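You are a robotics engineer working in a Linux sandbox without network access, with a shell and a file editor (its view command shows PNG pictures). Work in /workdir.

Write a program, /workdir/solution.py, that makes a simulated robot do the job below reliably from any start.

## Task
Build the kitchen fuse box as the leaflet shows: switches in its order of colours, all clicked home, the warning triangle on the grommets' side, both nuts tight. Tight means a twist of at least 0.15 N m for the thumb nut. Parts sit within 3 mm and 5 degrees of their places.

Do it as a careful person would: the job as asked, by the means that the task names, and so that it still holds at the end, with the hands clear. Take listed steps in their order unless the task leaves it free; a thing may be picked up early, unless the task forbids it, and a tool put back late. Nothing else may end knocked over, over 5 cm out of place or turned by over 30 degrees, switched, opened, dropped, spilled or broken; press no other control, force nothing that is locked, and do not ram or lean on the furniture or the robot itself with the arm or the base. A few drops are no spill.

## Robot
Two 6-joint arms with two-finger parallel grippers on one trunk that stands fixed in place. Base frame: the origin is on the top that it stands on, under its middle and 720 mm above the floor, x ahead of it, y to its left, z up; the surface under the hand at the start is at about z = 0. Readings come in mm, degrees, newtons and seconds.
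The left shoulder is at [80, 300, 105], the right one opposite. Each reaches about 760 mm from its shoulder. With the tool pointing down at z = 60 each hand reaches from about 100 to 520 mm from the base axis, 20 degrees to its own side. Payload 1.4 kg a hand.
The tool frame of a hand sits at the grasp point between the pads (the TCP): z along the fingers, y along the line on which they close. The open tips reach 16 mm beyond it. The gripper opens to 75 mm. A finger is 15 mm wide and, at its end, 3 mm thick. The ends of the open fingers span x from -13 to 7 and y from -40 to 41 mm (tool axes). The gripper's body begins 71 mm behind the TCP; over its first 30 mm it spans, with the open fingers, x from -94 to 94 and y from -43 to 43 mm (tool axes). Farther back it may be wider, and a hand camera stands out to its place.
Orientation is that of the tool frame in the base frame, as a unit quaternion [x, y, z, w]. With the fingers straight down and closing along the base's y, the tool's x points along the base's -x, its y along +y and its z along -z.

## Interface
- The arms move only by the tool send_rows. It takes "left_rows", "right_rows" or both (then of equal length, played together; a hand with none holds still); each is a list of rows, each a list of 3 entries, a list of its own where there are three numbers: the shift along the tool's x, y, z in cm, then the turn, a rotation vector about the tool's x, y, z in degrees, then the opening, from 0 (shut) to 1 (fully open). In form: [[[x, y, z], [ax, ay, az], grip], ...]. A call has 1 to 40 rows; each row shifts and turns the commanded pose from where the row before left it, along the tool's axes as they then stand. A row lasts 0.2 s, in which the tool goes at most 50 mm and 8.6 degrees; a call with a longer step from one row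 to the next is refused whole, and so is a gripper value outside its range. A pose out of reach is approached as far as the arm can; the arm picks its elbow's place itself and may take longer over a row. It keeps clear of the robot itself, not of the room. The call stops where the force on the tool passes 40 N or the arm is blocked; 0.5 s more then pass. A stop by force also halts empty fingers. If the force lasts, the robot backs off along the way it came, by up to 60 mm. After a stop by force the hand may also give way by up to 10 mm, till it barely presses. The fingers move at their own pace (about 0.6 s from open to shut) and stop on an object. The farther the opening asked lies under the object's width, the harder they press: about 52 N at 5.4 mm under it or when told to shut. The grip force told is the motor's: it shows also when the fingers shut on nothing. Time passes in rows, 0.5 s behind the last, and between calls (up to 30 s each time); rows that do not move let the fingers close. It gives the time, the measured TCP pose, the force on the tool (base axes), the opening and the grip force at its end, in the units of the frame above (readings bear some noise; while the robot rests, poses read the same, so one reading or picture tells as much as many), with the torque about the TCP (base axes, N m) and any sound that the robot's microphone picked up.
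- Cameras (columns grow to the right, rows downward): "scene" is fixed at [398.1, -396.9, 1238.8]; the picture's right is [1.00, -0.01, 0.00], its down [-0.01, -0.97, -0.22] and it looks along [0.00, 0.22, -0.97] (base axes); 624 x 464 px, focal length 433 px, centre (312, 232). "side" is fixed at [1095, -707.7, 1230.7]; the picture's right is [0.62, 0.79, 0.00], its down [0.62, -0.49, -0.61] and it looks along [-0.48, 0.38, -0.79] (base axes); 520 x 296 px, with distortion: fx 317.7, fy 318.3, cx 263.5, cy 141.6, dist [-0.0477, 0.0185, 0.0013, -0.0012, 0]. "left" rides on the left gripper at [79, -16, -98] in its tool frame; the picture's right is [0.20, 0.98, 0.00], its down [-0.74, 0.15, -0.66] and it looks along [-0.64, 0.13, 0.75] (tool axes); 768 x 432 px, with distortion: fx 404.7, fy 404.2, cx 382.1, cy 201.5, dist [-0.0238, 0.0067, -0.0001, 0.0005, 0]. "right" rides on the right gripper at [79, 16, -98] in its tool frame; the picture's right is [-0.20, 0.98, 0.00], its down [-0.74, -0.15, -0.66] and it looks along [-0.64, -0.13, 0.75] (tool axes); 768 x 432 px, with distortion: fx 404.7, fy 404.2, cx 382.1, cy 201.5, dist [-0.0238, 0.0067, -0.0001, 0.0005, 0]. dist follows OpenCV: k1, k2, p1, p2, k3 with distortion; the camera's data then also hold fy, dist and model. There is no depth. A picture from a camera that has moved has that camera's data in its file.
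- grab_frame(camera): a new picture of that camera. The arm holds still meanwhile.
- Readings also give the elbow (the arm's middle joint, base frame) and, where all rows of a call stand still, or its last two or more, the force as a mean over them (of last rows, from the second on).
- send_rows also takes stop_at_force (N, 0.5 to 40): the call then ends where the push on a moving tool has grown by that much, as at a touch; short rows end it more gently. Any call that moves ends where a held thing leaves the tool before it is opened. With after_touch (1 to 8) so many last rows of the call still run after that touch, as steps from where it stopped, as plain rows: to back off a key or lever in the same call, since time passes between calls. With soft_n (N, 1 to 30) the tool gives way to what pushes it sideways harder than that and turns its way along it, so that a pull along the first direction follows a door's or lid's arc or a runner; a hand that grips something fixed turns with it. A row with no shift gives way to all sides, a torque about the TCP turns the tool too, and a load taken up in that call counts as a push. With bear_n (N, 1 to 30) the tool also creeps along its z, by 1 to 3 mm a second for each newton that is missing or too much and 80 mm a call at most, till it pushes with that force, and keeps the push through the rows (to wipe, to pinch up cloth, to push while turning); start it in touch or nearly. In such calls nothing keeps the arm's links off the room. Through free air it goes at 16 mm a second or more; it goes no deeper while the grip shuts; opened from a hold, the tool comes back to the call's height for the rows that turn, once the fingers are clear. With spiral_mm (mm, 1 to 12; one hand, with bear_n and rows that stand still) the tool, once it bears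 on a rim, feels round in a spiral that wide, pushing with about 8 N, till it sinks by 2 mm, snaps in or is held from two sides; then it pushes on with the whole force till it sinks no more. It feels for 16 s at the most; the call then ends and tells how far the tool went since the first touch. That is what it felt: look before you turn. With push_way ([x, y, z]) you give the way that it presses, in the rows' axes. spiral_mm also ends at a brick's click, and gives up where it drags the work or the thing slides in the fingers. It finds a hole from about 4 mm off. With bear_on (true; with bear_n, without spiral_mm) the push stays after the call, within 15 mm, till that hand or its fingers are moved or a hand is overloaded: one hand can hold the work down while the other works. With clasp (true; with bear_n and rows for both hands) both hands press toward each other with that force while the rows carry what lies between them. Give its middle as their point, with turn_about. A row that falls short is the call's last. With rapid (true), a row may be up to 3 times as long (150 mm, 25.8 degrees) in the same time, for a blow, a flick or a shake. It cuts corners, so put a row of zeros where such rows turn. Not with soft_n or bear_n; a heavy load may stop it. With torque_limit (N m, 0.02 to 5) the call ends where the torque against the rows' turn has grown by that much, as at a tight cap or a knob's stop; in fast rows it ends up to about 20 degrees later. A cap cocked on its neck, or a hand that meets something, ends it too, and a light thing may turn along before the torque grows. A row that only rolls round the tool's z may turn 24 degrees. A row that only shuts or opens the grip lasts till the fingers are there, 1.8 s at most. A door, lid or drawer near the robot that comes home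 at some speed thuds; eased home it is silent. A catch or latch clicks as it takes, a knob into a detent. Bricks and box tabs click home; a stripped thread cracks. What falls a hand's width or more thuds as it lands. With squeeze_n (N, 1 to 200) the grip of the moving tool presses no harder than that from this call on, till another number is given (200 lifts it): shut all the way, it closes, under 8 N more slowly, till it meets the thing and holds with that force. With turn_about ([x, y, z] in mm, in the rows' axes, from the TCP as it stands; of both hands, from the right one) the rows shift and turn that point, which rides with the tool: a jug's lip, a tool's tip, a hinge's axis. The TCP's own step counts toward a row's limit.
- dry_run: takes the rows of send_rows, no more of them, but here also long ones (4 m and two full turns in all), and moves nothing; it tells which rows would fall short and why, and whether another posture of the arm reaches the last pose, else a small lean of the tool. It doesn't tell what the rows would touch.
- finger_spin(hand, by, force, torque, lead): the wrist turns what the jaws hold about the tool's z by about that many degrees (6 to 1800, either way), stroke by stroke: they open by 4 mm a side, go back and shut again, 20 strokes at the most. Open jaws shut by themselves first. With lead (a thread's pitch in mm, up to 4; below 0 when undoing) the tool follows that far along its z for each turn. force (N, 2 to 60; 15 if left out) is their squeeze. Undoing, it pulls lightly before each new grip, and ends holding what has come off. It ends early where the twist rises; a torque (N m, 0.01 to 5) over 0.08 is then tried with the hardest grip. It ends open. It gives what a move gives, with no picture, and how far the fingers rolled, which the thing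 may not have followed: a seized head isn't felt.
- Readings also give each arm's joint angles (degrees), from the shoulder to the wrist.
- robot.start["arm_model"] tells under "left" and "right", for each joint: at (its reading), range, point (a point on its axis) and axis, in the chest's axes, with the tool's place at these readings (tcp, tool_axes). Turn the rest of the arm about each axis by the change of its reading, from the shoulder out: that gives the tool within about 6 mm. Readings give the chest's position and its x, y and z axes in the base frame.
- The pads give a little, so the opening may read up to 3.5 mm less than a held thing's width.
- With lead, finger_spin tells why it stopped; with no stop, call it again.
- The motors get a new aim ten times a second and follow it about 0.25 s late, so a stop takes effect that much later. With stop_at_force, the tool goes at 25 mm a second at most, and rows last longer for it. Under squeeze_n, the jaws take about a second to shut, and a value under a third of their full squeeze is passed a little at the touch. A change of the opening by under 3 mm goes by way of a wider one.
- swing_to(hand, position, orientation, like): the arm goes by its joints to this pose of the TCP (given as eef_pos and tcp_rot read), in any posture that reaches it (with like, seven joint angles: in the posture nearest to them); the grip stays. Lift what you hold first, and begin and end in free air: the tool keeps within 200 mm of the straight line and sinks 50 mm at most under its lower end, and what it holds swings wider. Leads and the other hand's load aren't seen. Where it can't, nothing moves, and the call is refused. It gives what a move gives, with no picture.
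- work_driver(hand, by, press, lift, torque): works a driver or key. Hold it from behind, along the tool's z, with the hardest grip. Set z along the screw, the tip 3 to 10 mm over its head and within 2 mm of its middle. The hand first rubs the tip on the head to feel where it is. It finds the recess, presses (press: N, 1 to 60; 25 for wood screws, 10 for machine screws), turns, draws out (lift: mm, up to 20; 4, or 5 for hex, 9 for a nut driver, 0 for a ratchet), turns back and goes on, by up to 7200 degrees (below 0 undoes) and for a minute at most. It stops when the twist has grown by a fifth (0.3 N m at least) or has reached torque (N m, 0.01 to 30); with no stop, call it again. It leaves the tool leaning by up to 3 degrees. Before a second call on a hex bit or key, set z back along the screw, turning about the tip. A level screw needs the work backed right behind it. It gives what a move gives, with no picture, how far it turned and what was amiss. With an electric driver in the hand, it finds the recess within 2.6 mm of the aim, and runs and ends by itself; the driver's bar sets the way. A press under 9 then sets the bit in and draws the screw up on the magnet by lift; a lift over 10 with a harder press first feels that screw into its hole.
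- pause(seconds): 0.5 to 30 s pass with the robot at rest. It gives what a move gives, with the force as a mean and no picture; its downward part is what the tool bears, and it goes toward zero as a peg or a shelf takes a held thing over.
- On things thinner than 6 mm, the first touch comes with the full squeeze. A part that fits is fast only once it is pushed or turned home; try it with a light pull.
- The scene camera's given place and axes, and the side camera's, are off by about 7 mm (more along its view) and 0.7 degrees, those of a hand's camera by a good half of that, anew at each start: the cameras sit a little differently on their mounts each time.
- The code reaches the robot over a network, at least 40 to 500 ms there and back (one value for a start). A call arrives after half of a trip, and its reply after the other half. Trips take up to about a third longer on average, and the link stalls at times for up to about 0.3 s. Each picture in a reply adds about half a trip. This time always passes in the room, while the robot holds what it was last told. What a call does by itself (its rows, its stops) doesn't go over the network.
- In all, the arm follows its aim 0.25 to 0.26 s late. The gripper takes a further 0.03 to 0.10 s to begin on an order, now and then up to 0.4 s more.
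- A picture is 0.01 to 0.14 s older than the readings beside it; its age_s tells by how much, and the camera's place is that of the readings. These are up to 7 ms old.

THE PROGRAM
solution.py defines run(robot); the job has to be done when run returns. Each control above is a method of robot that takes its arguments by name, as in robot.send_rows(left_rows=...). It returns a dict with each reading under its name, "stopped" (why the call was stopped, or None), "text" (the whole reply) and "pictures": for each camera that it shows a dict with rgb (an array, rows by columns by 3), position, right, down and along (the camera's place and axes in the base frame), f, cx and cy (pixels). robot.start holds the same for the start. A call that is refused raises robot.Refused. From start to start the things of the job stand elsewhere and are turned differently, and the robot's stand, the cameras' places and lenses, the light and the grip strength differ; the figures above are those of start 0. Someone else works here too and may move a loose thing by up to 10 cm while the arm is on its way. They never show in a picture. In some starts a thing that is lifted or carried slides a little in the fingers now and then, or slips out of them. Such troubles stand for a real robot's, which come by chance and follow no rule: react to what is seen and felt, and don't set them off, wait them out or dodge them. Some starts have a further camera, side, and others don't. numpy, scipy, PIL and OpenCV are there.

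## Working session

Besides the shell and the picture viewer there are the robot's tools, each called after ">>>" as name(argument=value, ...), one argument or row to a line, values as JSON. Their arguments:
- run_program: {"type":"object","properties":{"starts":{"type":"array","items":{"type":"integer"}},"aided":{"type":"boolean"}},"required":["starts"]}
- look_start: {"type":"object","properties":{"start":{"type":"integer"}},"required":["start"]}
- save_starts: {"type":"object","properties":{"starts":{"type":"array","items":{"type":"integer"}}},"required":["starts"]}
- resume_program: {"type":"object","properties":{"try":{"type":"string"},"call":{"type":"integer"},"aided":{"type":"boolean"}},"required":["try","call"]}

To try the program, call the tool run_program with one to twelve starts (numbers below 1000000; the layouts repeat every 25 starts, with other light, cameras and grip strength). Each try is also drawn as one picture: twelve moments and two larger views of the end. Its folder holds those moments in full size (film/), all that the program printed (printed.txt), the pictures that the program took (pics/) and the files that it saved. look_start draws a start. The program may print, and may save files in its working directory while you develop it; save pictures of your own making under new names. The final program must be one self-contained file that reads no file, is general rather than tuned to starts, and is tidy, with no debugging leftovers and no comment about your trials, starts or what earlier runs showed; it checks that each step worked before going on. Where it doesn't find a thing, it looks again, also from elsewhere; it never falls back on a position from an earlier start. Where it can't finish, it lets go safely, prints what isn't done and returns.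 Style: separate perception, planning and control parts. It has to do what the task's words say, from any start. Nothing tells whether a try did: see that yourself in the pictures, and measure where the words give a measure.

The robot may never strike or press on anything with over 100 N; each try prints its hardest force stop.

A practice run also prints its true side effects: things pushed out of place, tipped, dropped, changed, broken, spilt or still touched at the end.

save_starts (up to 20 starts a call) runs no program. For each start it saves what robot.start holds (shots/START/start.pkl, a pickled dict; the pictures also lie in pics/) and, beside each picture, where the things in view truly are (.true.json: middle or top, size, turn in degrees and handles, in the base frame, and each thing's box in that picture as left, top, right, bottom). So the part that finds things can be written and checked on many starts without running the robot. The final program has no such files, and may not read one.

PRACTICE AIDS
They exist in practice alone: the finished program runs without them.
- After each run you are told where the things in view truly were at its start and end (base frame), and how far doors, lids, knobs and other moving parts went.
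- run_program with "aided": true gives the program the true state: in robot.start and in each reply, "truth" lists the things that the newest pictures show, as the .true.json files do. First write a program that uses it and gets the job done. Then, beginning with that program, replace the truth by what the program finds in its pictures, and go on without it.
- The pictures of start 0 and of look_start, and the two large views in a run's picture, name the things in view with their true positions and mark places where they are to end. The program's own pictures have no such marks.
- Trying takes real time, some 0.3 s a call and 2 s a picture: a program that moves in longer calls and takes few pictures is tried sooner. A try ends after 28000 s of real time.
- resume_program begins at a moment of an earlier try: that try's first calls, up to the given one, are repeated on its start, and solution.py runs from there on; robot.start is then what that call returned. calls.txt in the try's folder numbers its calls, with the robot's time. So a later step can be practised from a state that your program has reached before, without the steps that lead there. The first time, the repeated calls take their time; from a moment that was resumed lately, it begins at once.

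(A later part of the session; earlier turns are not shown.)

```bash
cd /workdir; cat src/35_fitting.py src/40_world.py
```

```text
# ======================================================================================================
# Perception: fitting shapes to pictures
# ======================================================================================================


class Fit:
    """A thing's pose as a picture shows it: the twist from the expected pose, and how sure that is."""

    def __init__(self, twist, information, support, cover, size):
        self.twist, self.information, self.support, self.cover, self.size = twist, information, support, cover, size

    @property
    def score(self):
        return self.support + self.cover

    @property
    def good(self):
        return self.size >= 20 and self.support > 0.27 and self.cover > 0.5 and self.score > 0.93

    def __repr__(self):
        return f'edges {self.support:.2f} of {self.size}, colours {self.cover:.2f}'


NO_FIT = Fit(np.zeros(6), np.zeros((6, 6)), 0.0, 0.0, 0)


def pixel_grid(view, thing, count):
    """About so many pixel places, in rows and columns, over where a thing shows."""
    pixels = view.project(apply(thing.pose, thing.shape.corners))
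    low = np.clip(pixels.min(0), 2, view.size - 5)
    high = np.clip(pixels.max(0), low + 1, view.size - 3)
    step = max(1.0, np.sqrt(np.prod(high - low) / count))
    return np.stack(np.meshgrid(np.arange(low[0], high[0], step), np.arange(low[1], high[1], step)), -1)


def colour_cover(view, thing, others):
    """Share of the thing's visible faces that show its colours, small faces counting for more."""
    grid = pixel_grid(view, thing, 1500)
    rays = view.rays(grid)
    _, colour, normal, owner = cast([thing] + others, view.pose[:3, 3], rays)
    own = owner == 0
    if own.sum() < 10:
        return 0.0
    seen = tone(view.sample(grid)).reshape(-1, 3)[own]
    misfit = colour_misfit(seen, tone(shaded(colour[own], normal[own])), sheen(colour, normal, rays)[own])
    agrees = np.exp(-(misfit / 10) ** 2) * np.where(colour_misfit(seen, tone(WOOD)) + 1 < misfit, 0.2, 1)
    labels = np.unique(colour[own], axis=0, return_inverse=True)[1]
    weights = np.bincount(labels)[labels] ** -0.5
    return float(weights @ agrees / weights.sum())


def preference(view, thing, rival, others):
    """How much better a thing suits the picture than a rival does, from -1 to 1, where their colours differ."""
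    grid = pixel_grid(view, thing, 6000)
    seen, rays = tone(view.sample(grid)).reshape(-1, 3), view.rays(grid)
    first, second = (cast([candidate] + others, view.pose[:3, 3], rays) for candidate in (thing, rival))
    differ = np.abs(first[1] - second[1]).max(1) > 40
    misfits = [np.minimum(colour_misfit(seen[differ], tone(shaded(colour[differ], normal[differ]))), 4) for _, colour, normal, _ in (first, second)]
    return float((misfits[1] - misfits[0]).sum() / 4 / (differ.sum() + 20))


def descend(view, outline, relative, twist, stiffness, spreads):
    """Gauss-Newton steps toward the edges in the picture, held back by a prior on the twist."""
    worth = 40 / (40 + len(outline)) / 0.5 ** 2
    for spread in spreads:
        pose = relative @ from_twist(twist)
        way, trust = outline.match(outline.misses(view, pose), spread)
        slopes = outline.slopes(view, pose)
        weighted = slopes * (trust * worth / spread ** 2)[:, None]
        information = weighted.T @ slopes
        twist = twist + np.linalg.solve(information + stiffness, weighted.T @ way - stiffness @ twist)
    return twist, information


def align(view, thing, others, prior, guess=np.zeros(6), within=14.0):
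    """Fits a thing to a picture. The prior is the covariance of its twist; within bounds the search round the guess, in pixels."""
    relative = inverse(view.pose) @ thing.pose
    stiffness = np.linalg.inv(prior)
    guessed = Thing(thing.shape, thing.pose @ from_twist(guess))
    outline = Outline(view, guessed, others, 4, 120)
    if len(outline) < 10:
        return NO_FIT
    slopes = outline.slopes(view, relative)
    search = np.linalg.inv(stiffness + slopes.T @ slopes / len(outline) / within ** 2)
    blur = float(np.sqrt(np.mean(((slopes @ search) * slopes).sum(1))))
    twist = guess
    if blur > 0.8:
        outline = Outline(view, guessed, others, min(3 * blur + 4, 36), 150)
        slopes = outline.slopes(view, relative)
        coarse = float(np.clip(blur / 3, 1.2, 3))
        kernel = np.exp(-0.5 * ((outline.offsets[:, None] - np.arange(-outline.reach, outline.reach + 1)[:, None]) / coarse) ** 2)
        table = np.minimum((outline.fit[:, None] * kernel).max(2), 0.5) * outline.weight[:, None]
        table[:, [0, -1]] = 0
        draws = np.random.default_rng(0).normal(size=(3000, 6)) * np.linspace(0, 1.5, 3000)[:, None]
        twists = draws @ np.linalg.cholesky(search).T
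        misses = twists @ slopes.T
        cells = np.clip(np.rint(misses).astype(int) + outline.reach, 0, 2 * outline.reach)
        scores = table[np.arange(len(outline)), cells].sum(1) / outline.weight.sum() - 0.001 * (draws ** 2).sum(1)
        results = []
        for _ in range(5):
            best = scores.argmax()
            scores[np.sqrt(((misses - misses[best]) ** 2).mean(1)) < coarse] = -1
            twist = descend(view, outline, relative, guess + twists[best], stiffness, coarse * np.array([1.3, 1, 1, 0.7]))[0]
            twist = descend(view, outline, relative, twist, stiffness, (1.2, 1))[0]
            support = outline.support(outline.misses(view, relative @ from_twist(twist)))
            results.append((support - 0.004 * twist @ stiffness @ twist, twist))
        twist = max(results, key=lambda result: result[0])[1]
    outline = Outline(view, Thing(thing.shape, thing.pose @ from_twist(twist)), others, 5)
    if len(outline) < 10:
        return NO_FIT
    twist, information = descend(view, outline, relative, twist, stiffness, (1.6, 1.2, 1, 1))
    support = outline.support(outline.misses(view, relative @ from_twist(twist)))
    cover = colour_cover(view, Thing(thing.shape, thing.pose @ from_twist(twist)), others)
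    return Fit(twist, information, support, cover, len(outline))


def spreads(across, up, tilt, yaw):
    """Standard deviations of a twist, from mm and degrees."""
    return np.r_[across, across, up, np.radians([tilt, tilt, yaw])]


def covariance(spread, axes=np.eye(4)):
    """Covariance of a twist in a thing's frame, from standard deviations about a pose that is given in that frame."""
    return adjoint(axes) @ np.diag(np.square(spread)) @ adjoint(axes).T


class Belief:
    """Joint uncertainty of all estimates: a Kalman filter over blocks of six numbers.

    Each block has an owner with a method correct(change) that holds the estimate itself.
    """

    def __init__(self):
        self.covariance = np.zeros((0, 0))
        self.slots = {}

    def reset(self, owner, spread):
        """Makes the owner's error independent of all others."""
        if owner not in self.slots:
            self.slots[owner] = slice(len(self.covariance), len(self.covariance) + 6)
            self.covariance = np.pad(self.covariance, (0, 6))
        self.fade(owner, np.zeros(6))
        self.loosen(owner, spread)

    def remove(self, owner):
        self.covariance = np.delete(np.delete(self.covariance, self.slots[owner], 0), self.slots.pop(owner), 1)
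        self.slots = {other: slice(6 * index, 6 * index + 6) for index, other in enumerate(self.slots)}

    def fade(self, owner, factors):
        slot = self.slots[owner]
        self.covariance[slot] *= factors[:, None]
        self.covariance[:, slot] *= factors

    def loosen(self, owner, spread):
        """Adds a covariance matrix, or independent standard deviations."""
        slot = self.slots[owner]
        self.covariance[slot, slot] += spread if np.ndim(spread) == 2 else np.diag(np.square(spread))

    def matrix(self, terms):
        result = np.zeros((6, len(self.covariance)))
        for owner, factor in terms:
            result[:, self.slots[owner]] += factor
        return result

    def spread(self, terms):
        """Covariance of a sum of (owner, matrix) terms."""
        matrix = self.matrix(terms)
        return matrix @ self.covariance @ matrix.T

    def rewrite(self, owner, terms):
        """Makes the owner's error the given sum of errors, as when a part changes hands."""
        change = np.eye(len(self.covariance))
        change[self.slots[owner]] = self.matrix(terms)
        self.covariance = change @ self.covariance @ change.T

    def update(self, terms, prior, fit):
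        """Takes in a fit of the twist that the terms describe."""
        link = self.covariance @ self.matrix(terms).T
        change = link @ np.linalg.solve(prior, fit.twist)
        self.covariance -= link @ fit.information @ np.linalg.solve(np.eye(6) + prior @ fit.information, link.T)
        self.covariance = (self.covariance + self.covariance.T) / 2
        for owner, slot in self.slots.items():
            owner.correct(change[slot])


class Numbers:
    """Six estimated numbers."""

    def __init__(self, belief, spread, value=0.0):
        self.value = np.zeros(6) + value
        belief.reset(self, np.array(spread, float))

    def correct(self, change):
        self.value += change


class Link:
    """An estimated pose, relative to the room, to a hand or to another link."""

    def __init__(self, belief, local, spread, parent=None):
        self.local, self.parent = local, parent
        belief.reset(self, spread)

    def correct(self, change):
        self.local = self.local @ from_twist(change)

    @property
    def pose(self):
        return self.local if self.parent is None else self.parent.pose @ self.local

    def terms(self):
        """The error of the pose, as a twist in its own frame, in terms of the estimates' errors."""
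        inherited = [] if self.parent is None else carried(self.parent.terms(), self.local)
        return inherited + [(self, np.eye(6))]


def carried(terms, relative, sign=1):
    """The same twist, in a frame that lies at a relative pose."""
    return [(owner, sign * adjoint(inverse(relative)) @ factor) for owner, factor in terms]


class Hand:
    """Where a tool truly is, given its arm's joint readings and what the pictures have taught."""

    SLACK = np.array([0.08, 0.08, 0.1, 0.15, 0.15, 0.15])

    def __init__(self, belief, start, side):
        self.belief, self.side = belief, side
        self.model = Kinematics(start, side)
        self.joints = self.model.home.copy()
        self.opening = start[side + '_grip_width']
        self.offset = Numbers(belief, [1.5, 1.5, 2, 2.5, 2.5, 3])
        self.sag = Numbers(belief, [0.001, 0.03, 0.04, 0.08, 0.15, 0.001], [0, 0.045, 0.04, 0.26, 0.25, 0])
        self.play = Numbers(belief, [0.001, 0.1, 0.001, 0.08, 0.08, 0.001], [0, 0.1, 0, 0.17, 0.17, 0])
        self.slack = Numbers(belief, self.SLACK)
        # The readings are about right at the start, whatever the joints' offsets: the arm's frame is shifted to suit.
        self.base = Link(belief, np.eye(4), covariance(np.r_[4, 4, 5, np.radians([0.25, 1.0, 0.01])], shift(*self.model.base)))
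        cancelling = np.vstack([-self.model.tool[:3, :3] @ self.model.jacobian(self.joints)[:3], np.zeros((3, 6))])
        belief.rewrite(self.base, [(self.base, np.eye(6)), (self.offset, cancelling)])
        self.link_shapes = [rod(*self.model.points[index:index + 2], 55).shape for index in (1, 2)]
        self.lens = View(start['pictures'][side])
        self.camera = Link(belief, inverse(self.model.tool) @ self.lens.pose, spreads(2.5, 3, 0.4, 0.4), self)

    def error(self, joints):
        """True angles less readings; for an array of postures, with the sag of the present one."""
        weight = self.model.weight(joints if np.ndim(joints) == 1 else self.joints)
        return self.offset.value + self.slack.value + self.sag.value * weight + self.play.value * np.tanh(weight / 0.1)

    def pose_at(self, joints):
        return self.base.pose @ self.model.forward(joints + self.error(joints))

    @property
    def pose(self):
        return self.pose_at(self.joints)

    @property
    def shape(self):
        return hand_shape(round(self.opening, 1))

    def links(self, joints):
        """Rough shapes of the upper arm and the forearm in a posture."""
        points = apply(self.base.pose, self.model.chain(joints + self.error(joints))[1])
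        return [Thing(shape, along(*points[index:index + 2])) for index, shape in enumerate(self.link_shapes, 1)]

    @property
    def body(self):
        """Rough shapes of the whole arm."""
        joint, camera, palm = self.model.chain(self.joints + self.error(self.joints))[1][3], self.camera.pose[:3, 3], apply(self.pose, [-44, 0, -110])
        wrist = [rod(apply(self.base.pose, joint), palm, 60), rod(palm, camera + 0.2 * (camera - palm), 28)]
        return self.links(self.joints) + wrist + [Thing(self.shape, self.pose)]

    def terms(self):
        jacobian, weight = self.model.jacobian(self.joints + self.error(self.joints)), self.model.weight(self.joints)
        own = [(self.offset, jacobian), (self.slack, jacobian), (self.sag, jacobian * weight), (self.play, jacobian * np.tanh(weight / 0.1))]
        return own + carried(self.base.terms(), inverse(self.base.pose) @ self.pose)

    def readings_for(self, pose):
        """The joint readings at which the tool truly has a pose, or each of an array of poses."""
        joints = self.model.solve(inverse(self.base.pose) @ pose)
        return joints - self.error(joints - self.offset.value)

    def moved_to(self, joints):
        """Takes in new readings; the farther a joint has turned, the less its slack is known."""
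        kept = np.exp(-np.abs(joints - self.joints) / 12)
        self.slack.value *= kept
        self.belief.fade(self.slack, kept)
        self.belief.loosen(self.slack, self.SLACK * np.sqrt(1 - kept ** 2))
        self.joints = joints

# ======================================================================================================
# Perception: what is where
# ======================================================================================================


def on_table(pose, across, yaw, up=0.2, tilt=0.2):
    """Covariance for a thing that rests on the table at about a pose."""
    return covariance(spreads(across, up, tilt, yaw), inverse(pose) @ shift(*pose[:3, 3]))


class Piece(Link):
    """A thing whose pose is estimated.

    A part of the kit has a kind and a score for how well it has fitted; it is proven once it has been confirmed
    along another ray than the first.
    """

    def __init__(self, belief, shape, pose, spread, kind=None):
        super().__init__(belief, pose, spread)
        self.shape, self.kind, self.score, self.first_ray, self.proven = shape, kind, 0.0, None, False

    @property
    def middle(self):
        return apply(self.pose, self.shape.middle)

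    @property
    def sure(self):
        return self.parent is not None or self.proven and self.score > 1


class World:
    """The estimates of the hands, the box, the parts and what else stands on the table.

    Fences stand for ground that has not been surveyed: they are kept clear of, but hide nothing.
    """

    NOISE = np.diag(spreads(0.1, 0.1, 0.05, 0.05) ** 2)
    SLIP = np.r_[1, 0.15, 1, np.radians([0.5, 2.5, 0.5])]

    def __init__(self, robot, kinds):
        self.robot, self.kinds, self.belief = robot, kinds, Belief()
        self.hands = [Hand(self.belief, robot.start, side) for side in ('left', 'right')]
        self.cameras, self.gains = {hand.side: hand.camera for hand in self.hands}, {}
        self.box, self.parts, self.scenery, self.fences, self.lost_at = None, [], [], [], np.array([300.0, 0, 0])
        plate = Shape([block(both(36), both(100), (0, 20), BLACK), cylinder((0, 0), 26, (20, 120), BLACK)])
        self.fixtures = [rod(np.zeros(3), np.array([0.0, 0, top]), radius) for top, radius in ((900, 21), (85, 40), (40, 53))]
        self.fixtures += [Thing(plate, shift(*hand.model.base)) for hand in self.hands]

    @property
    def landmarks(self):
        """The box, and what sits in it and is nearly as large."""
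        return [self.box] + [part for part in self.parts if part.parent is self.box and part.shape.radius > 0.8 * self.box.shape.radius]

    def things(self, *left_out):
        pieces = [piece for piece in [self.box] + self.parts if piece is not None and piece not in left_out]
        return [Thing(piece.shape, piece.pose) for piece in pieces] + self.scenery + self.fixtures

    def screens(self, *left_out):
        """All that may hide a thing from a hand's camera."""
        return [Thing(hand.shape, hand.pose) for hand in self.hands] + self.things(*left_out)

    def space(self, *left_out):
        return Space(self.things(*left_out) + self.fences)

    def view(self, name):
        """A new view from a camera; one that stands fixed is at first taken to be about where its picture says."""
        view = View(self.robot.grab_frame(camera=name)['pictures'][name], self.gains.get(name))
        if name not in self.cameras:
            self.cameras[name] = Link(self.belief, view.pose, spreads(7, 10, 0.7, 0.7))
        view.camera = self.cameras[name]
        view.arms = [part for hand in self.hands for part in hand.body]
        view.pose, self.gains[name] = view.camera.pose, view.gains
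        return view

    def look(self, hand):
        """A new view from a hand's camera; the fingers in it tell how the camera sits."""
        view = self.view(hand.side)
        terms = carried([(hand.camera, np.eye(6))], inverse(hand.camera.local), -1)
        prior = self.belief.spread(terms) + 4 * self.NOISE
        held = [Thing(part.shape, part.pose) for part in self.parts if part.parent is hand]
        fit = align(view, Thing(hand.shape, hand.pose), held, prior)
        if fit.good:
            self.belief.update(terms, prior, fit)
        view.pose = hand.camera.pose
        return view

    def _prior(self, view, piece):
        """The terms and the covariance of the twist by which a piece may show off its place; its distance shows only by its size."""
        terms = piece.terms() + carried(view.camera.terms(), inverse(view.pose) @ piece.pose, -1)
        depth = np.r_[(apply(inverse(piece.pose), view.pose[:3, 3]) - piece.shape.middle) * 0.22 / piece.shape.radius, 0, 0, 0]
        return terms, self.belief.spread(terms) + self.NOISE + np.outer(depth, depth)

    def refine(self, view, piece, guess=None):
        """Fits a piece to a view, beginning at a guessed pose if there is one, and takes the fit in if it is good."""
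        terms, prior = self._prior(view, piece)
        twist = np.zeros(6) if guess is None else to_twist(inverse(piece.pose) @ guess)
        fit = align(view, Thing(piece.shape, piece.pose), self.screens(piece), prior, twist)
        if fit.good:
            self.belief.update(terms, prior, fit)
            view.pose = view.camera.pose
        return fit

    def track(self, view, part, slack):
        """Refines a part that may have moved by a covariance; it is taken to have done so if that fits clearly better."""
        prior = self._prior(view, part)[1]
        near = align(view, Thing(part.shape, part.pose), self.screens(part), prior)
        if near.score < part.kind.par + 0.2:
            far = align(view, Thing(part.shape, part.pose), self.screens(part), prior + slack)
            if not near.good or far.score > near.score + 0.12:
                self.belief.loosen(part, slack)
        return self.refine(view, part)

    def add(self, kind, pose, doubt, score, ray):
        part = Piece(self.belief, kind.shape, pose, on_table(pose, doubt, doubt), kind)
        part.score, part.first_ray = score, ray
        self.parts.append(part)
        return part

    def forget(self, part):
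        self.lost_at = part.middle
        self.parts.remove(part)
        self.belief.remove(part)

    def loose(self, kind=None):
        """The parts that are neither held nor in their seats, of one kind or of all."""
        return [part for part in self.parts if part.parent is None and kind in (None, part.kind)]

    def missing(self, kinds):
        return [kind for kind in kinds if sum(part.kind is kind for part in self.parts) < kind.count]

    def unsure(self, kinds):
        return [kind for kind in kinds if sum(part.kind is kind and part.sure for part in self.parts) < kind.count]

    def attach(self, part, hand, grasp):
        """The fingers have shut on a part, which centres it and turns it square between them."""
        miss = to_twist(inverse(part.pose @ grasp.pose) @ hand.pose) * [1, 0, 1, 0, 1, 0]
        part.parent, part.local = hand, inverse(grasp.pose @ from_twist(miss))
        self.belief.reset(part, covariance(self.SLIP + [0, 0.2, 0, 0.005, 0, 0.005], inverse(part.local) @ shift(*PAD)))

    def track_held(self, view, part):
        """Refines a held part, which may have slid in the fingers."""
        slip = covariance(self.SLIP, inverse(part.local) @ shift(*PAD))
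        self.belief.loosen(part, slip)
        return self.track(view, part, 16 * slip)

    def put_down(self, part):
        """A held part now rests on the table, in the way that is nearest to its pose."""
        part.local, part.parent = part.kind.laid(part.pose), None
        self.belief.reset(part, on_table(part.local, 3, 4))

    def take_out(self, part):
        """A part in the box is no longer counted as sitting in its seat."""
        part.local, part.parent = part.pose, None
        self.belief.reset(part, spreads(2, 2, 3, 3))

    def put_in(self, part):
        """A held part now sits in the box."""
        part.parent, part.local = self.box, inverse(self.box.pose) @ part.pose
        self.belief.reset(part, spreads(1.2, 1.2, 1, 1))
```

```bash
cd /workdir; cat src/42_search.py
```

```text
# ======================================================================================================
# Perception: finding things
# ======================================================================================================

WORK_AREA = np.array([380, 680])
UNSURVEYED = Thing(Shape([block((-200, 900), both(1300), (0, 85), GREY),
                          prism('y', [(400, 85), (900, 85), (900, 190), (600, 190)], *both(1300), GREY)]), np.eye(4))


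def rightness(view, shape, pose, screens):
    """How much better a shape suits a view at a pose than turned round."""
    return preference(view, Thing(shape, pose), Thing(shape, pose @ HALF_TURN), screens)


def best_fit(view, shape, candidates, screens, across):
    """The best good fit, and its pose, from candidate poses on the table; (NO_FIT, None) where there is none."""
    def fitted(pose):
        fit = align(view, Thing(shape, pose), screens, on_table(pose, across, 5, across / 2, across / 4))
        return (fit, pose @ from_twist(fit.twist)) if fit.good else (NO_FIT, None)

    fit, pose = max(map(fitted, candidates), key=lambda result: result[0].score, default=(NO_FIT, None))
    return fitted(pose @ HALF_TURN) if fit.good and rightness(view, shape, pose, screens) < 0 else (fit, pose)


def find_box(view, screens, expected=None):
    """Where the fuse box's base is in a view, anywhere before the robot or about at an expected pose; None if it isn't."""
    if expected is None:
        centre, radius, yaws = np.array([330.0, 0]), (230, 420), range(0, 360, 10)
    else:
        centre, radius, yaws = expected[:2, 3], 90, yaw_of(expected) + np.arange(-15, 16, 5)
    shape = base_shape()
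    found = template_search(view, shape, [turn('z', yaw) for yaw in yaws], centre, radius, screens)
    return best_fit(view, shape, [pose for _, pose in found], screens, 8 if expected is None else 16)[1]


def find_stands(view, box, screens):
    """The leaflet stands in a view; they face the robot."""
    stands, shape, headings = [], stand_shape(), [turn('z', yaw) for yaw in range(-110, -69, 5)]
    for _ in range(2):
        found = [(score, Thing(shape, pose)) for y in (-600, 0, 600) for score, pose in
                 template_search(view, shape, headings, box[:2, 3] + [90, y], (130, 300), screens + stands, 1)]
        score, stand = max(found, key=lambda result: result[0])
        if score < 0.5:
            break
        stand.pose = stand.pose @ from_twist(align(view, stand, screens + stands, on_table(stand.pose, 12, 3)).twist)
        stands.append(stand)
    return stands


def shown_share(view, thing, screens):
    return in_sight(view, view.pose, screens, upper_points(thing)).mean()


def see_through(view, thing, margin=3):
    """Share of a thing's place in a view that shows the bare table for a margin around, though the thing should hide it."""
    offset = thing.middle - view.pose[:3, 3]
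    if offset @ view.pose[:3, 2] < 0.5 * np.linalg.norm(offset):
        return 0.0
    grid = pixel_grid(view, thing, 900)
    _, colour, _, owner = cast([thing], view.pose[:3, 3], view.rays(grid))
    opaque = (owner == 0) & (colour[:, None] != [WOOD, PALE_WOOD, BROWN, GLASS, BRASS, NICKEL]).any(2).all(1)
    columns, rows = grid.reshape(-1, 2)[opaque].astype(int).T
    return float((view.bareness[rows, columns] > 1.2 + margin * view.focal[0] / np.linalg.norm(offset)).sum() / (opaque.sum() + 40))


def spill(view, thing, colour):
    """Share of a narrow band round a thing in a view that shows a colour, as it would if the thing were part of a larger one."""
    scale = view.focal[0] / np.linalg.norm(thing.middle - view.pose[:3, 3])
    body = painted(thing.shape, np.ones(len(thing.shape.solids)), np.zeros(3), view.project(apply(thing.pose, thing.shape.corners)), view.size)
    apart = cv2.distanceTransform((body < 0).astype(np.uint8), cv2.DIST_L2, 3) - 1
    tones = tone(view.rgb[(apart > 2 * scale) & (apart < 7 * scale)])
    return float((likeness(tones, colour) > np.maximum(likeness(tones, BROWN), 0.3)).sum() / (len(tones) + 1))


def remoteness(box, points):
    """About 0 for points within the working ground round the box, and 1 at its border."""
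    return (((points - box.middle)[..., :2] / [400, 600]) ** 12).sum(-1)


class Sighting(Thing):
    """A kind of part that fits a view at a pose, where its key colour shows at a pixel."""

    def __init__(self, kind, seed, score, pose):
        super().__init__(kind.shape, pose)
        self.kind, self.seed, self.score = kind, seed, score

    def clashes(self, thing):
        def enters(a, b):
            points = apply(inverse(b.pose) @ a.pose, a.shape.skin)
            return ((points > b.shape.corners.min(0) + 3.5) & (points < b.shape.corners.max(0) - 3.5)).all(1).any()

        if self.kind.holder and thing.shape is self.kind.holder.shape:
            return False
        return enters(self, thing) or enters(thing, self) or np.linalg.norm(self.middle - thing.middle) < 9


class Review:
    """Checks the loose parts in a view, forgets those that are gone and looks for those that are missing.

    A part that fits badly or is not proven yet has to compete with all that looks alike. A new part must not stand
    where one of the witnesses, which are earlier views, shows the bare table.
    """

    STEP = 3
    RANGE = 520
    LIKELY = 0.88

    def __init__(self, world, view, witnesses=()):
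        self.world, self.view, self.witnesses, self.origin = world, view, list(witnesses), view.pose[:3, 3]
        self.confirmed, self.doubted = [], {}
        for part in sorted(world.loose(), key=self._distance):
            if part.kind.grasps or not part.sure:
                self._check(part)
        self.wanted = world.unsure(world.kinds) + [part.kind for part in self.doubted]
        if self.wanted:
            self._search()
        for part, score in self.doubted.items():
            part.proven |= score > 0
            part.score -= 0.2 * (score == 0 and shown_share(view, part, world.screens(part)) > 0.6)
            if part.score < self.LIKELY - 0.05:
                world.forget(part)
        self.confirmed = [part for part in self.confirmed if part in world.parts]

    def _distance(self, thing):
        return np.linalg.norm(thing.middle - self.origin)

    def _merit(self, kind, pose, fit):
        """1 for a fit at its kind's par; less for a part that would have been knocked over or lies far off."""
        doubts = 0.15 * (pose[2, 2] < 0.7 and not kind.holder) + 0.3 * min(remoteness(self.world.box, pose[:3, 3]), 1.5)
        return 1 + fit.score - kind.par - doubts if fit.good else 0.0

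    def _check(self, part):
        world, view = self.world, self.view
        share = shown_share(view, part, world.screens(part))
        if share < 0.2 or self._distance(part) > self.RANGE:
            return
        fit = world.track(view, part, on_table(part.pose, 4, 5)) if share > 0.5 else world.refine(view, part)
        if rightness(view, part.shape, part.pose, world.screens(part)) < -0.15 if fit.good else see_through(view, part) > 0.2:
            return world.forget(part)
        if fit.good:
            self.confirmed.append(part)
        score = self._merit(part.kind, part.pose, fit)
        anew = not part.proven and unit(part.middle - self.origin) @ part.first_ray < 0.975
        if share > 0.6:
            part.score = max(part.score, score)
            part.proven |= anew and score > 1.25
            if not fit.good or anew and not part.proven:
                self.doubted[part] = score

    def _search(self):
        view, size = self.view, self.view.size // self.STEP
        self.pixels = (np.stack(np.meshgrid(np.arange(size[0]), np.arange(size[1])), -1) + 0.5) * self.STEP - 0.5
        self.rays = view.rays(self.pixels)
        tones = tone(cv2.resize(view.rgb, tuple(size), interpolation=cv2.INTER_AREA))
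        self.likes = {colour: likeness(tones, colour) for colour in PALETTE}
        self.best = np.max(list(self.likes.values()), 0)
        ground = view.on_level(self.pixels, 20).reshape(size[1], size[0], 3)
        distance = np.linalg.norm(ground - self.origin, axis=2)
        self.areas = (self.STEP * distance / view.focal[0]) ** 2
        self.open = (distance < self.RANGE + 60) & (np.abs(ground[..., :2] - self.world.box.pose[:2, 3]) < WORK_AREA + 50).all(2)
        self._explain(self.world.things(*self.doubted) + view.arms)
        for family in ('bright', 'dark', 'pale'):
            if any(kind.family == family for kind in self.wanted):
                for sighting in self._sightings([kind for kind in self.world.kinds if kind.family == family]):
                    self._adopt(sighting)
            self._explain([part for part, score in self.doubted.items() if part.kind.family == family and score])

    def _explain(self, things):
        covered = cast(things, self.origin, self.rays)[3].reshape(self.open.shape) >= 0
        self.open &= cv2.dilate(covered.astype(np.uint8), np.ones((3, 3))) == 0

    def _seeds(self, kind):
        """The middles of the unexplained patches that have the kind's key colour and a likely size, largest first.

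        A holder has no such patch; it is screwed down square to the box, and its pattern is scanned for.
        """
        if not kind.grasps:
            headings = [turn('z', yaw_of(self.world.box.pose) + angle) for angle in (0, 90)]
            centre = self.view.on_level(self.view.size * [0.5, 0.4], 0)[0, :2]
            found = template_search(self.view, kind.shape, headings, centre, 220, self.world.screens(), 1)
            return [self.view.project(apply(pose, kind.key_point)) for score, pose in found if score > 0.27]
        like = self.likes[kind.key]
        count, labels = cv2.connectedComponents((self.open & (like > 0.45) & (like > 0.7 * self.best)).astype(np.uint8))
        areas = np.bincount(labels.ravel(), self.areas.ravel())
        likely = [label for label in range(1, count) if 0.12 < areas[label] / kind.key_area < 5]
        return [self.pixels[labels == label].mean(0) for label in sorted(likely, key=lambda label: -areas[label])[:4]]

    def _sighting(self, kind, seed):
        rivals = [part for part, score in self.doubted.items() if not score or cast([part], self.origin, self.view.rays(seed))[3][0] == 0]
        screens, sightings = self.world.screens(*rivals), []
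        for rest, shape in zip(kind.rests, kind.guises):
            anchor, upright = apply(rest, kind.key_point), rest is kind.rests[0]
            poses = [turn('z', yaw) @ shift(*-anchor[:2]) @ rest for yaw in range(0, 360 // len(kind.twins) if upright else 360, 12)]
            found = template_search(self.view, shape, poses, self.view.on_level(seed, anchor[2])[0, :2], 24, screens, 2)
            poses = [pose for score, pose in found if score > 0.27 and self._possible(Thing(kind.shape, pose), screens, 0.25)]
            fit, pose = best_fit(self.view, shape, poses[:1 + (upright or bool(kind.holder))], screens, 4)
            score = self._merit(kind, pose, fit) if fit.good else 0
            if score > self.LIKELY and self._possible(Thing(kind.shape, kind.laid(pose)), screens, 0.12 + max(score - 1, 0) / 2):
                sightings.append(Sighting(kind, seed, score - 0.8 * max(spill(self.view, Thing(shape, pose), kind.key) - 0.1, 0), pose))
        return max((sighting for sighting in sightings if sighting.score > self.LIKELY), key=lambda sighting: sighting.score, default=None)

    def _possible(self, thing, screens, tolerance):
        return ((np.abs(thing.middle - self.world.box.middle)[:2] < WORK_AREA).all() and shown_share(self.view, thing, screens) > 0.45
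                and see_through(self.view, thing) < tolerance and all(see_through(witness, thing, 4.5) < tolerance for witness in self.witnesses))

    def _sightings(self, rivals):
        """Sightings of the wanted kinds among some rivals, and of the other rivals at the same places; the best first."""
        found = []
        for kind in sorted(rivals, key=lambda kind: kind not in self.wanted):
            for seed in self._seeds(kind):
                near = [other for other in found if np.linalg.norm(other.seed - seed) * self._distance(other) < 22 * self.view.focal[0]]
                if (near or kind in self.wanted) and not any(other.kind is kind and other.score > 1.1 for other in near):
                    found += filter(None, [self._sighting(kind, seed)])
        return sorted(found, key=lambda sighting: -sighting.score)

    def _adopt(self, sighting):
        """Adds a part for a sighting, in the place of less likely ones if need be."""
        world, kind = self.world, sighting.kind
        losers = [part for part in self.doubted if sighting.clashes(part)]
        if any(self.doubted[part] > sighting.score - 0.06 for part in losers) or any(map(sighting.clashes, world.things(*self.doubted))):
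            return
        if not world.missing([kind]) and not any(part.kind is kind for part in losers):
            losers += sorted(world.loose(kind), key=lambda part: part.score)[:1]
            if not losers or losers[-1].kind is not kind or losers[-1].score > sighting.score - 0.06:
                return
        for part in losers:
            world.forget(part)
            self.doubted.pop(part, None)
        ray = unit(sighting.middle - self.origin)
        if kind.holder and sighting.pose[2, 2] > 0.9 and world.missing([kind.holder]):
            world.add(kind.holder, kind.holder.laid(sighting.pose), 5, sighting.score, ray)
        part = world.add(kind, kind.laid(sighting.pose), 10, sighting.score, ray)
        if not world.refine(self.view, part, sighting.pose).good:
            return world.forget(part)
        self._explain([part])


class Ground:
    """What a series of views has shown of the table, cell by cell."""

    PITCH = 10

    def __init__(self, world):
        self.world = world
        xs, ys = (middle + np.arange(-half, half + 1, self.PITCH) for middle, half in zip(world.box.middle, WORK_AREA))
        self.cells = np.stack(np.meshgrid(xs, ys, [0]), -1)[:, :, 0]
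        self.bare, self.pale = np.zeros((2,) + self.cells.shape[:2], bool)
        self.looks, self.views = 2.0 * self._under([fence for fence in world.fences if fence is not UNSURVEYED]), {}

    def _under(self, things):
        covered = np.zeros(self.bare.shape, np.uint8)
        for thing in things:
            corners = (apply(thing.pose, thing.shape.corners) - self.cells[0, 0])[:, :2] / self.PITCH
            cv2.fillConvexPoly(covered, cv2.convexHull(np.rint(corners).astype(np.int32)), 1)
        return cv2.dilate(covered, np.ones((3, 3))) > 0

    def _hidden(self, things, origin, which):
        hidden = np.zeros(which.shape, bool)
        hidden[which] = cast(things, origin, unit(self.cells[which] - origin))[3] >= 0
        return hidden

    def take_in(self, view):
        origin, pixels = view.pose[:3, 3], view.project(self.cells)
        distance = np.linalg.norm(self.cells - origin, axis=2)
        shown = view.inside(pixels) & ((self.cells - origin) @ view.pose[:3, 2] > 0.3 * distance) & (origin[2] > 0.3 * distance)
        shown &= ~self._hidden(view.arms, origin, shown)
        self.bare |= shown & (cv2.remap(view.bareness, pixels.astype(np.float32), None, cv2.INTER_NEAREST) > 4 * view.focal[0] / distance)
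        self.pale |= shown & (likeness(tone(view.sample(pixels)), WHITE) > 0.6)
        self.looks += shown & (distance < Review.RANGE - 60)
        self.views[view] = shown

    def _foreign(self):
        """The cells at which something showed that is neither the table nor a known thing, and those under known things."""
        things = self.world.things()
        foreign, taken = np.zeros(self.bare.shape, bool), self._under(things)
        for view, shown in self.views.items():
            asked = shown & ~self.bare & ~taken & ~foreign
            foreign |= asked & ~self._hidden(things, view.pose[:3, 3], asked)
        return foreign, taken

    def next_target(self, near):
        """Points where a look is most likely to find something, with a liking for those close to a point."""
        foreign, taken = self._foreign()
        doubt = np.where(self.bare, 0.004, np.where(foreign, 1, 0.15)) * ~taken * 0.25 ** self.looks
        doubt = np.maximum(doubt, self._under([part for part in self.world.loose() if not part.sure]) * 0.5 ** self.looks)
        doubt /= 1 + 10 * remoteness(self.world.box, self.cells)
        chances = np.sqrt(cv2.GaussianBlur(doubt, (0, 0), 5)) / (1 + np.linalg.norm(self.cells - near, axis=2) / 400)
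        around = np.linalg.norm(self.cells - self.cells.reshape(-1, 3)[chances.argmax()], axis=2)
        self.looks += 0.7 * (around < 80)
        weights = (doubt * np.exp(-(around / 110) ** 2)).ravel() + 1e-30
        return self.cells.reshape(-1, 3)[np.random.default_rng(0).choice(len(weights), 30, p=weights / weights.sum())] + [0, 0, 15]

    def fences(self):
        """Blocks over foreign things, high ones over pale things, and beyond the ground that was surveyed."""
        foreign = cv2.morphologyEx(self._foreign()[0].astype(np.uint8), cv2.MORPH_OPEN, np.ones((3, 3))) > 0
        tall = cv2.morphologyEx((foreign & self.pale).astype(np.uint8), cv2.MORPH_OPEN, np.ones((5, 5))) > 0
        blocks = [block((-200, 900), (side * WORK_AREA[1], side * 1300) + self.world.box.pose[1, [3, 3]], (0, 130), GREY) for side in (-1, 1)]
        for mask, height in ((foreign, 28), (tall, 150)):
            for column in range(0, mask.shape[1], 3):
                ends = np.flatnonzero(np.diff(np.r_[0, mask[:, column:column + 3].any(1), 0])).reshape(-1, 2)
                xs = self.cells[0, column, 0] + np.array([-0.5, 2.5]) * self.PITCH
                blocks += [block(xs, self.cells[0, 0, 1] + (run - 0.5) * self.PITCH, (0, height), GREY) for run in ends]
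        return [Thing(Shape([solid]), np.eye(4)) for solid in blocks]
```

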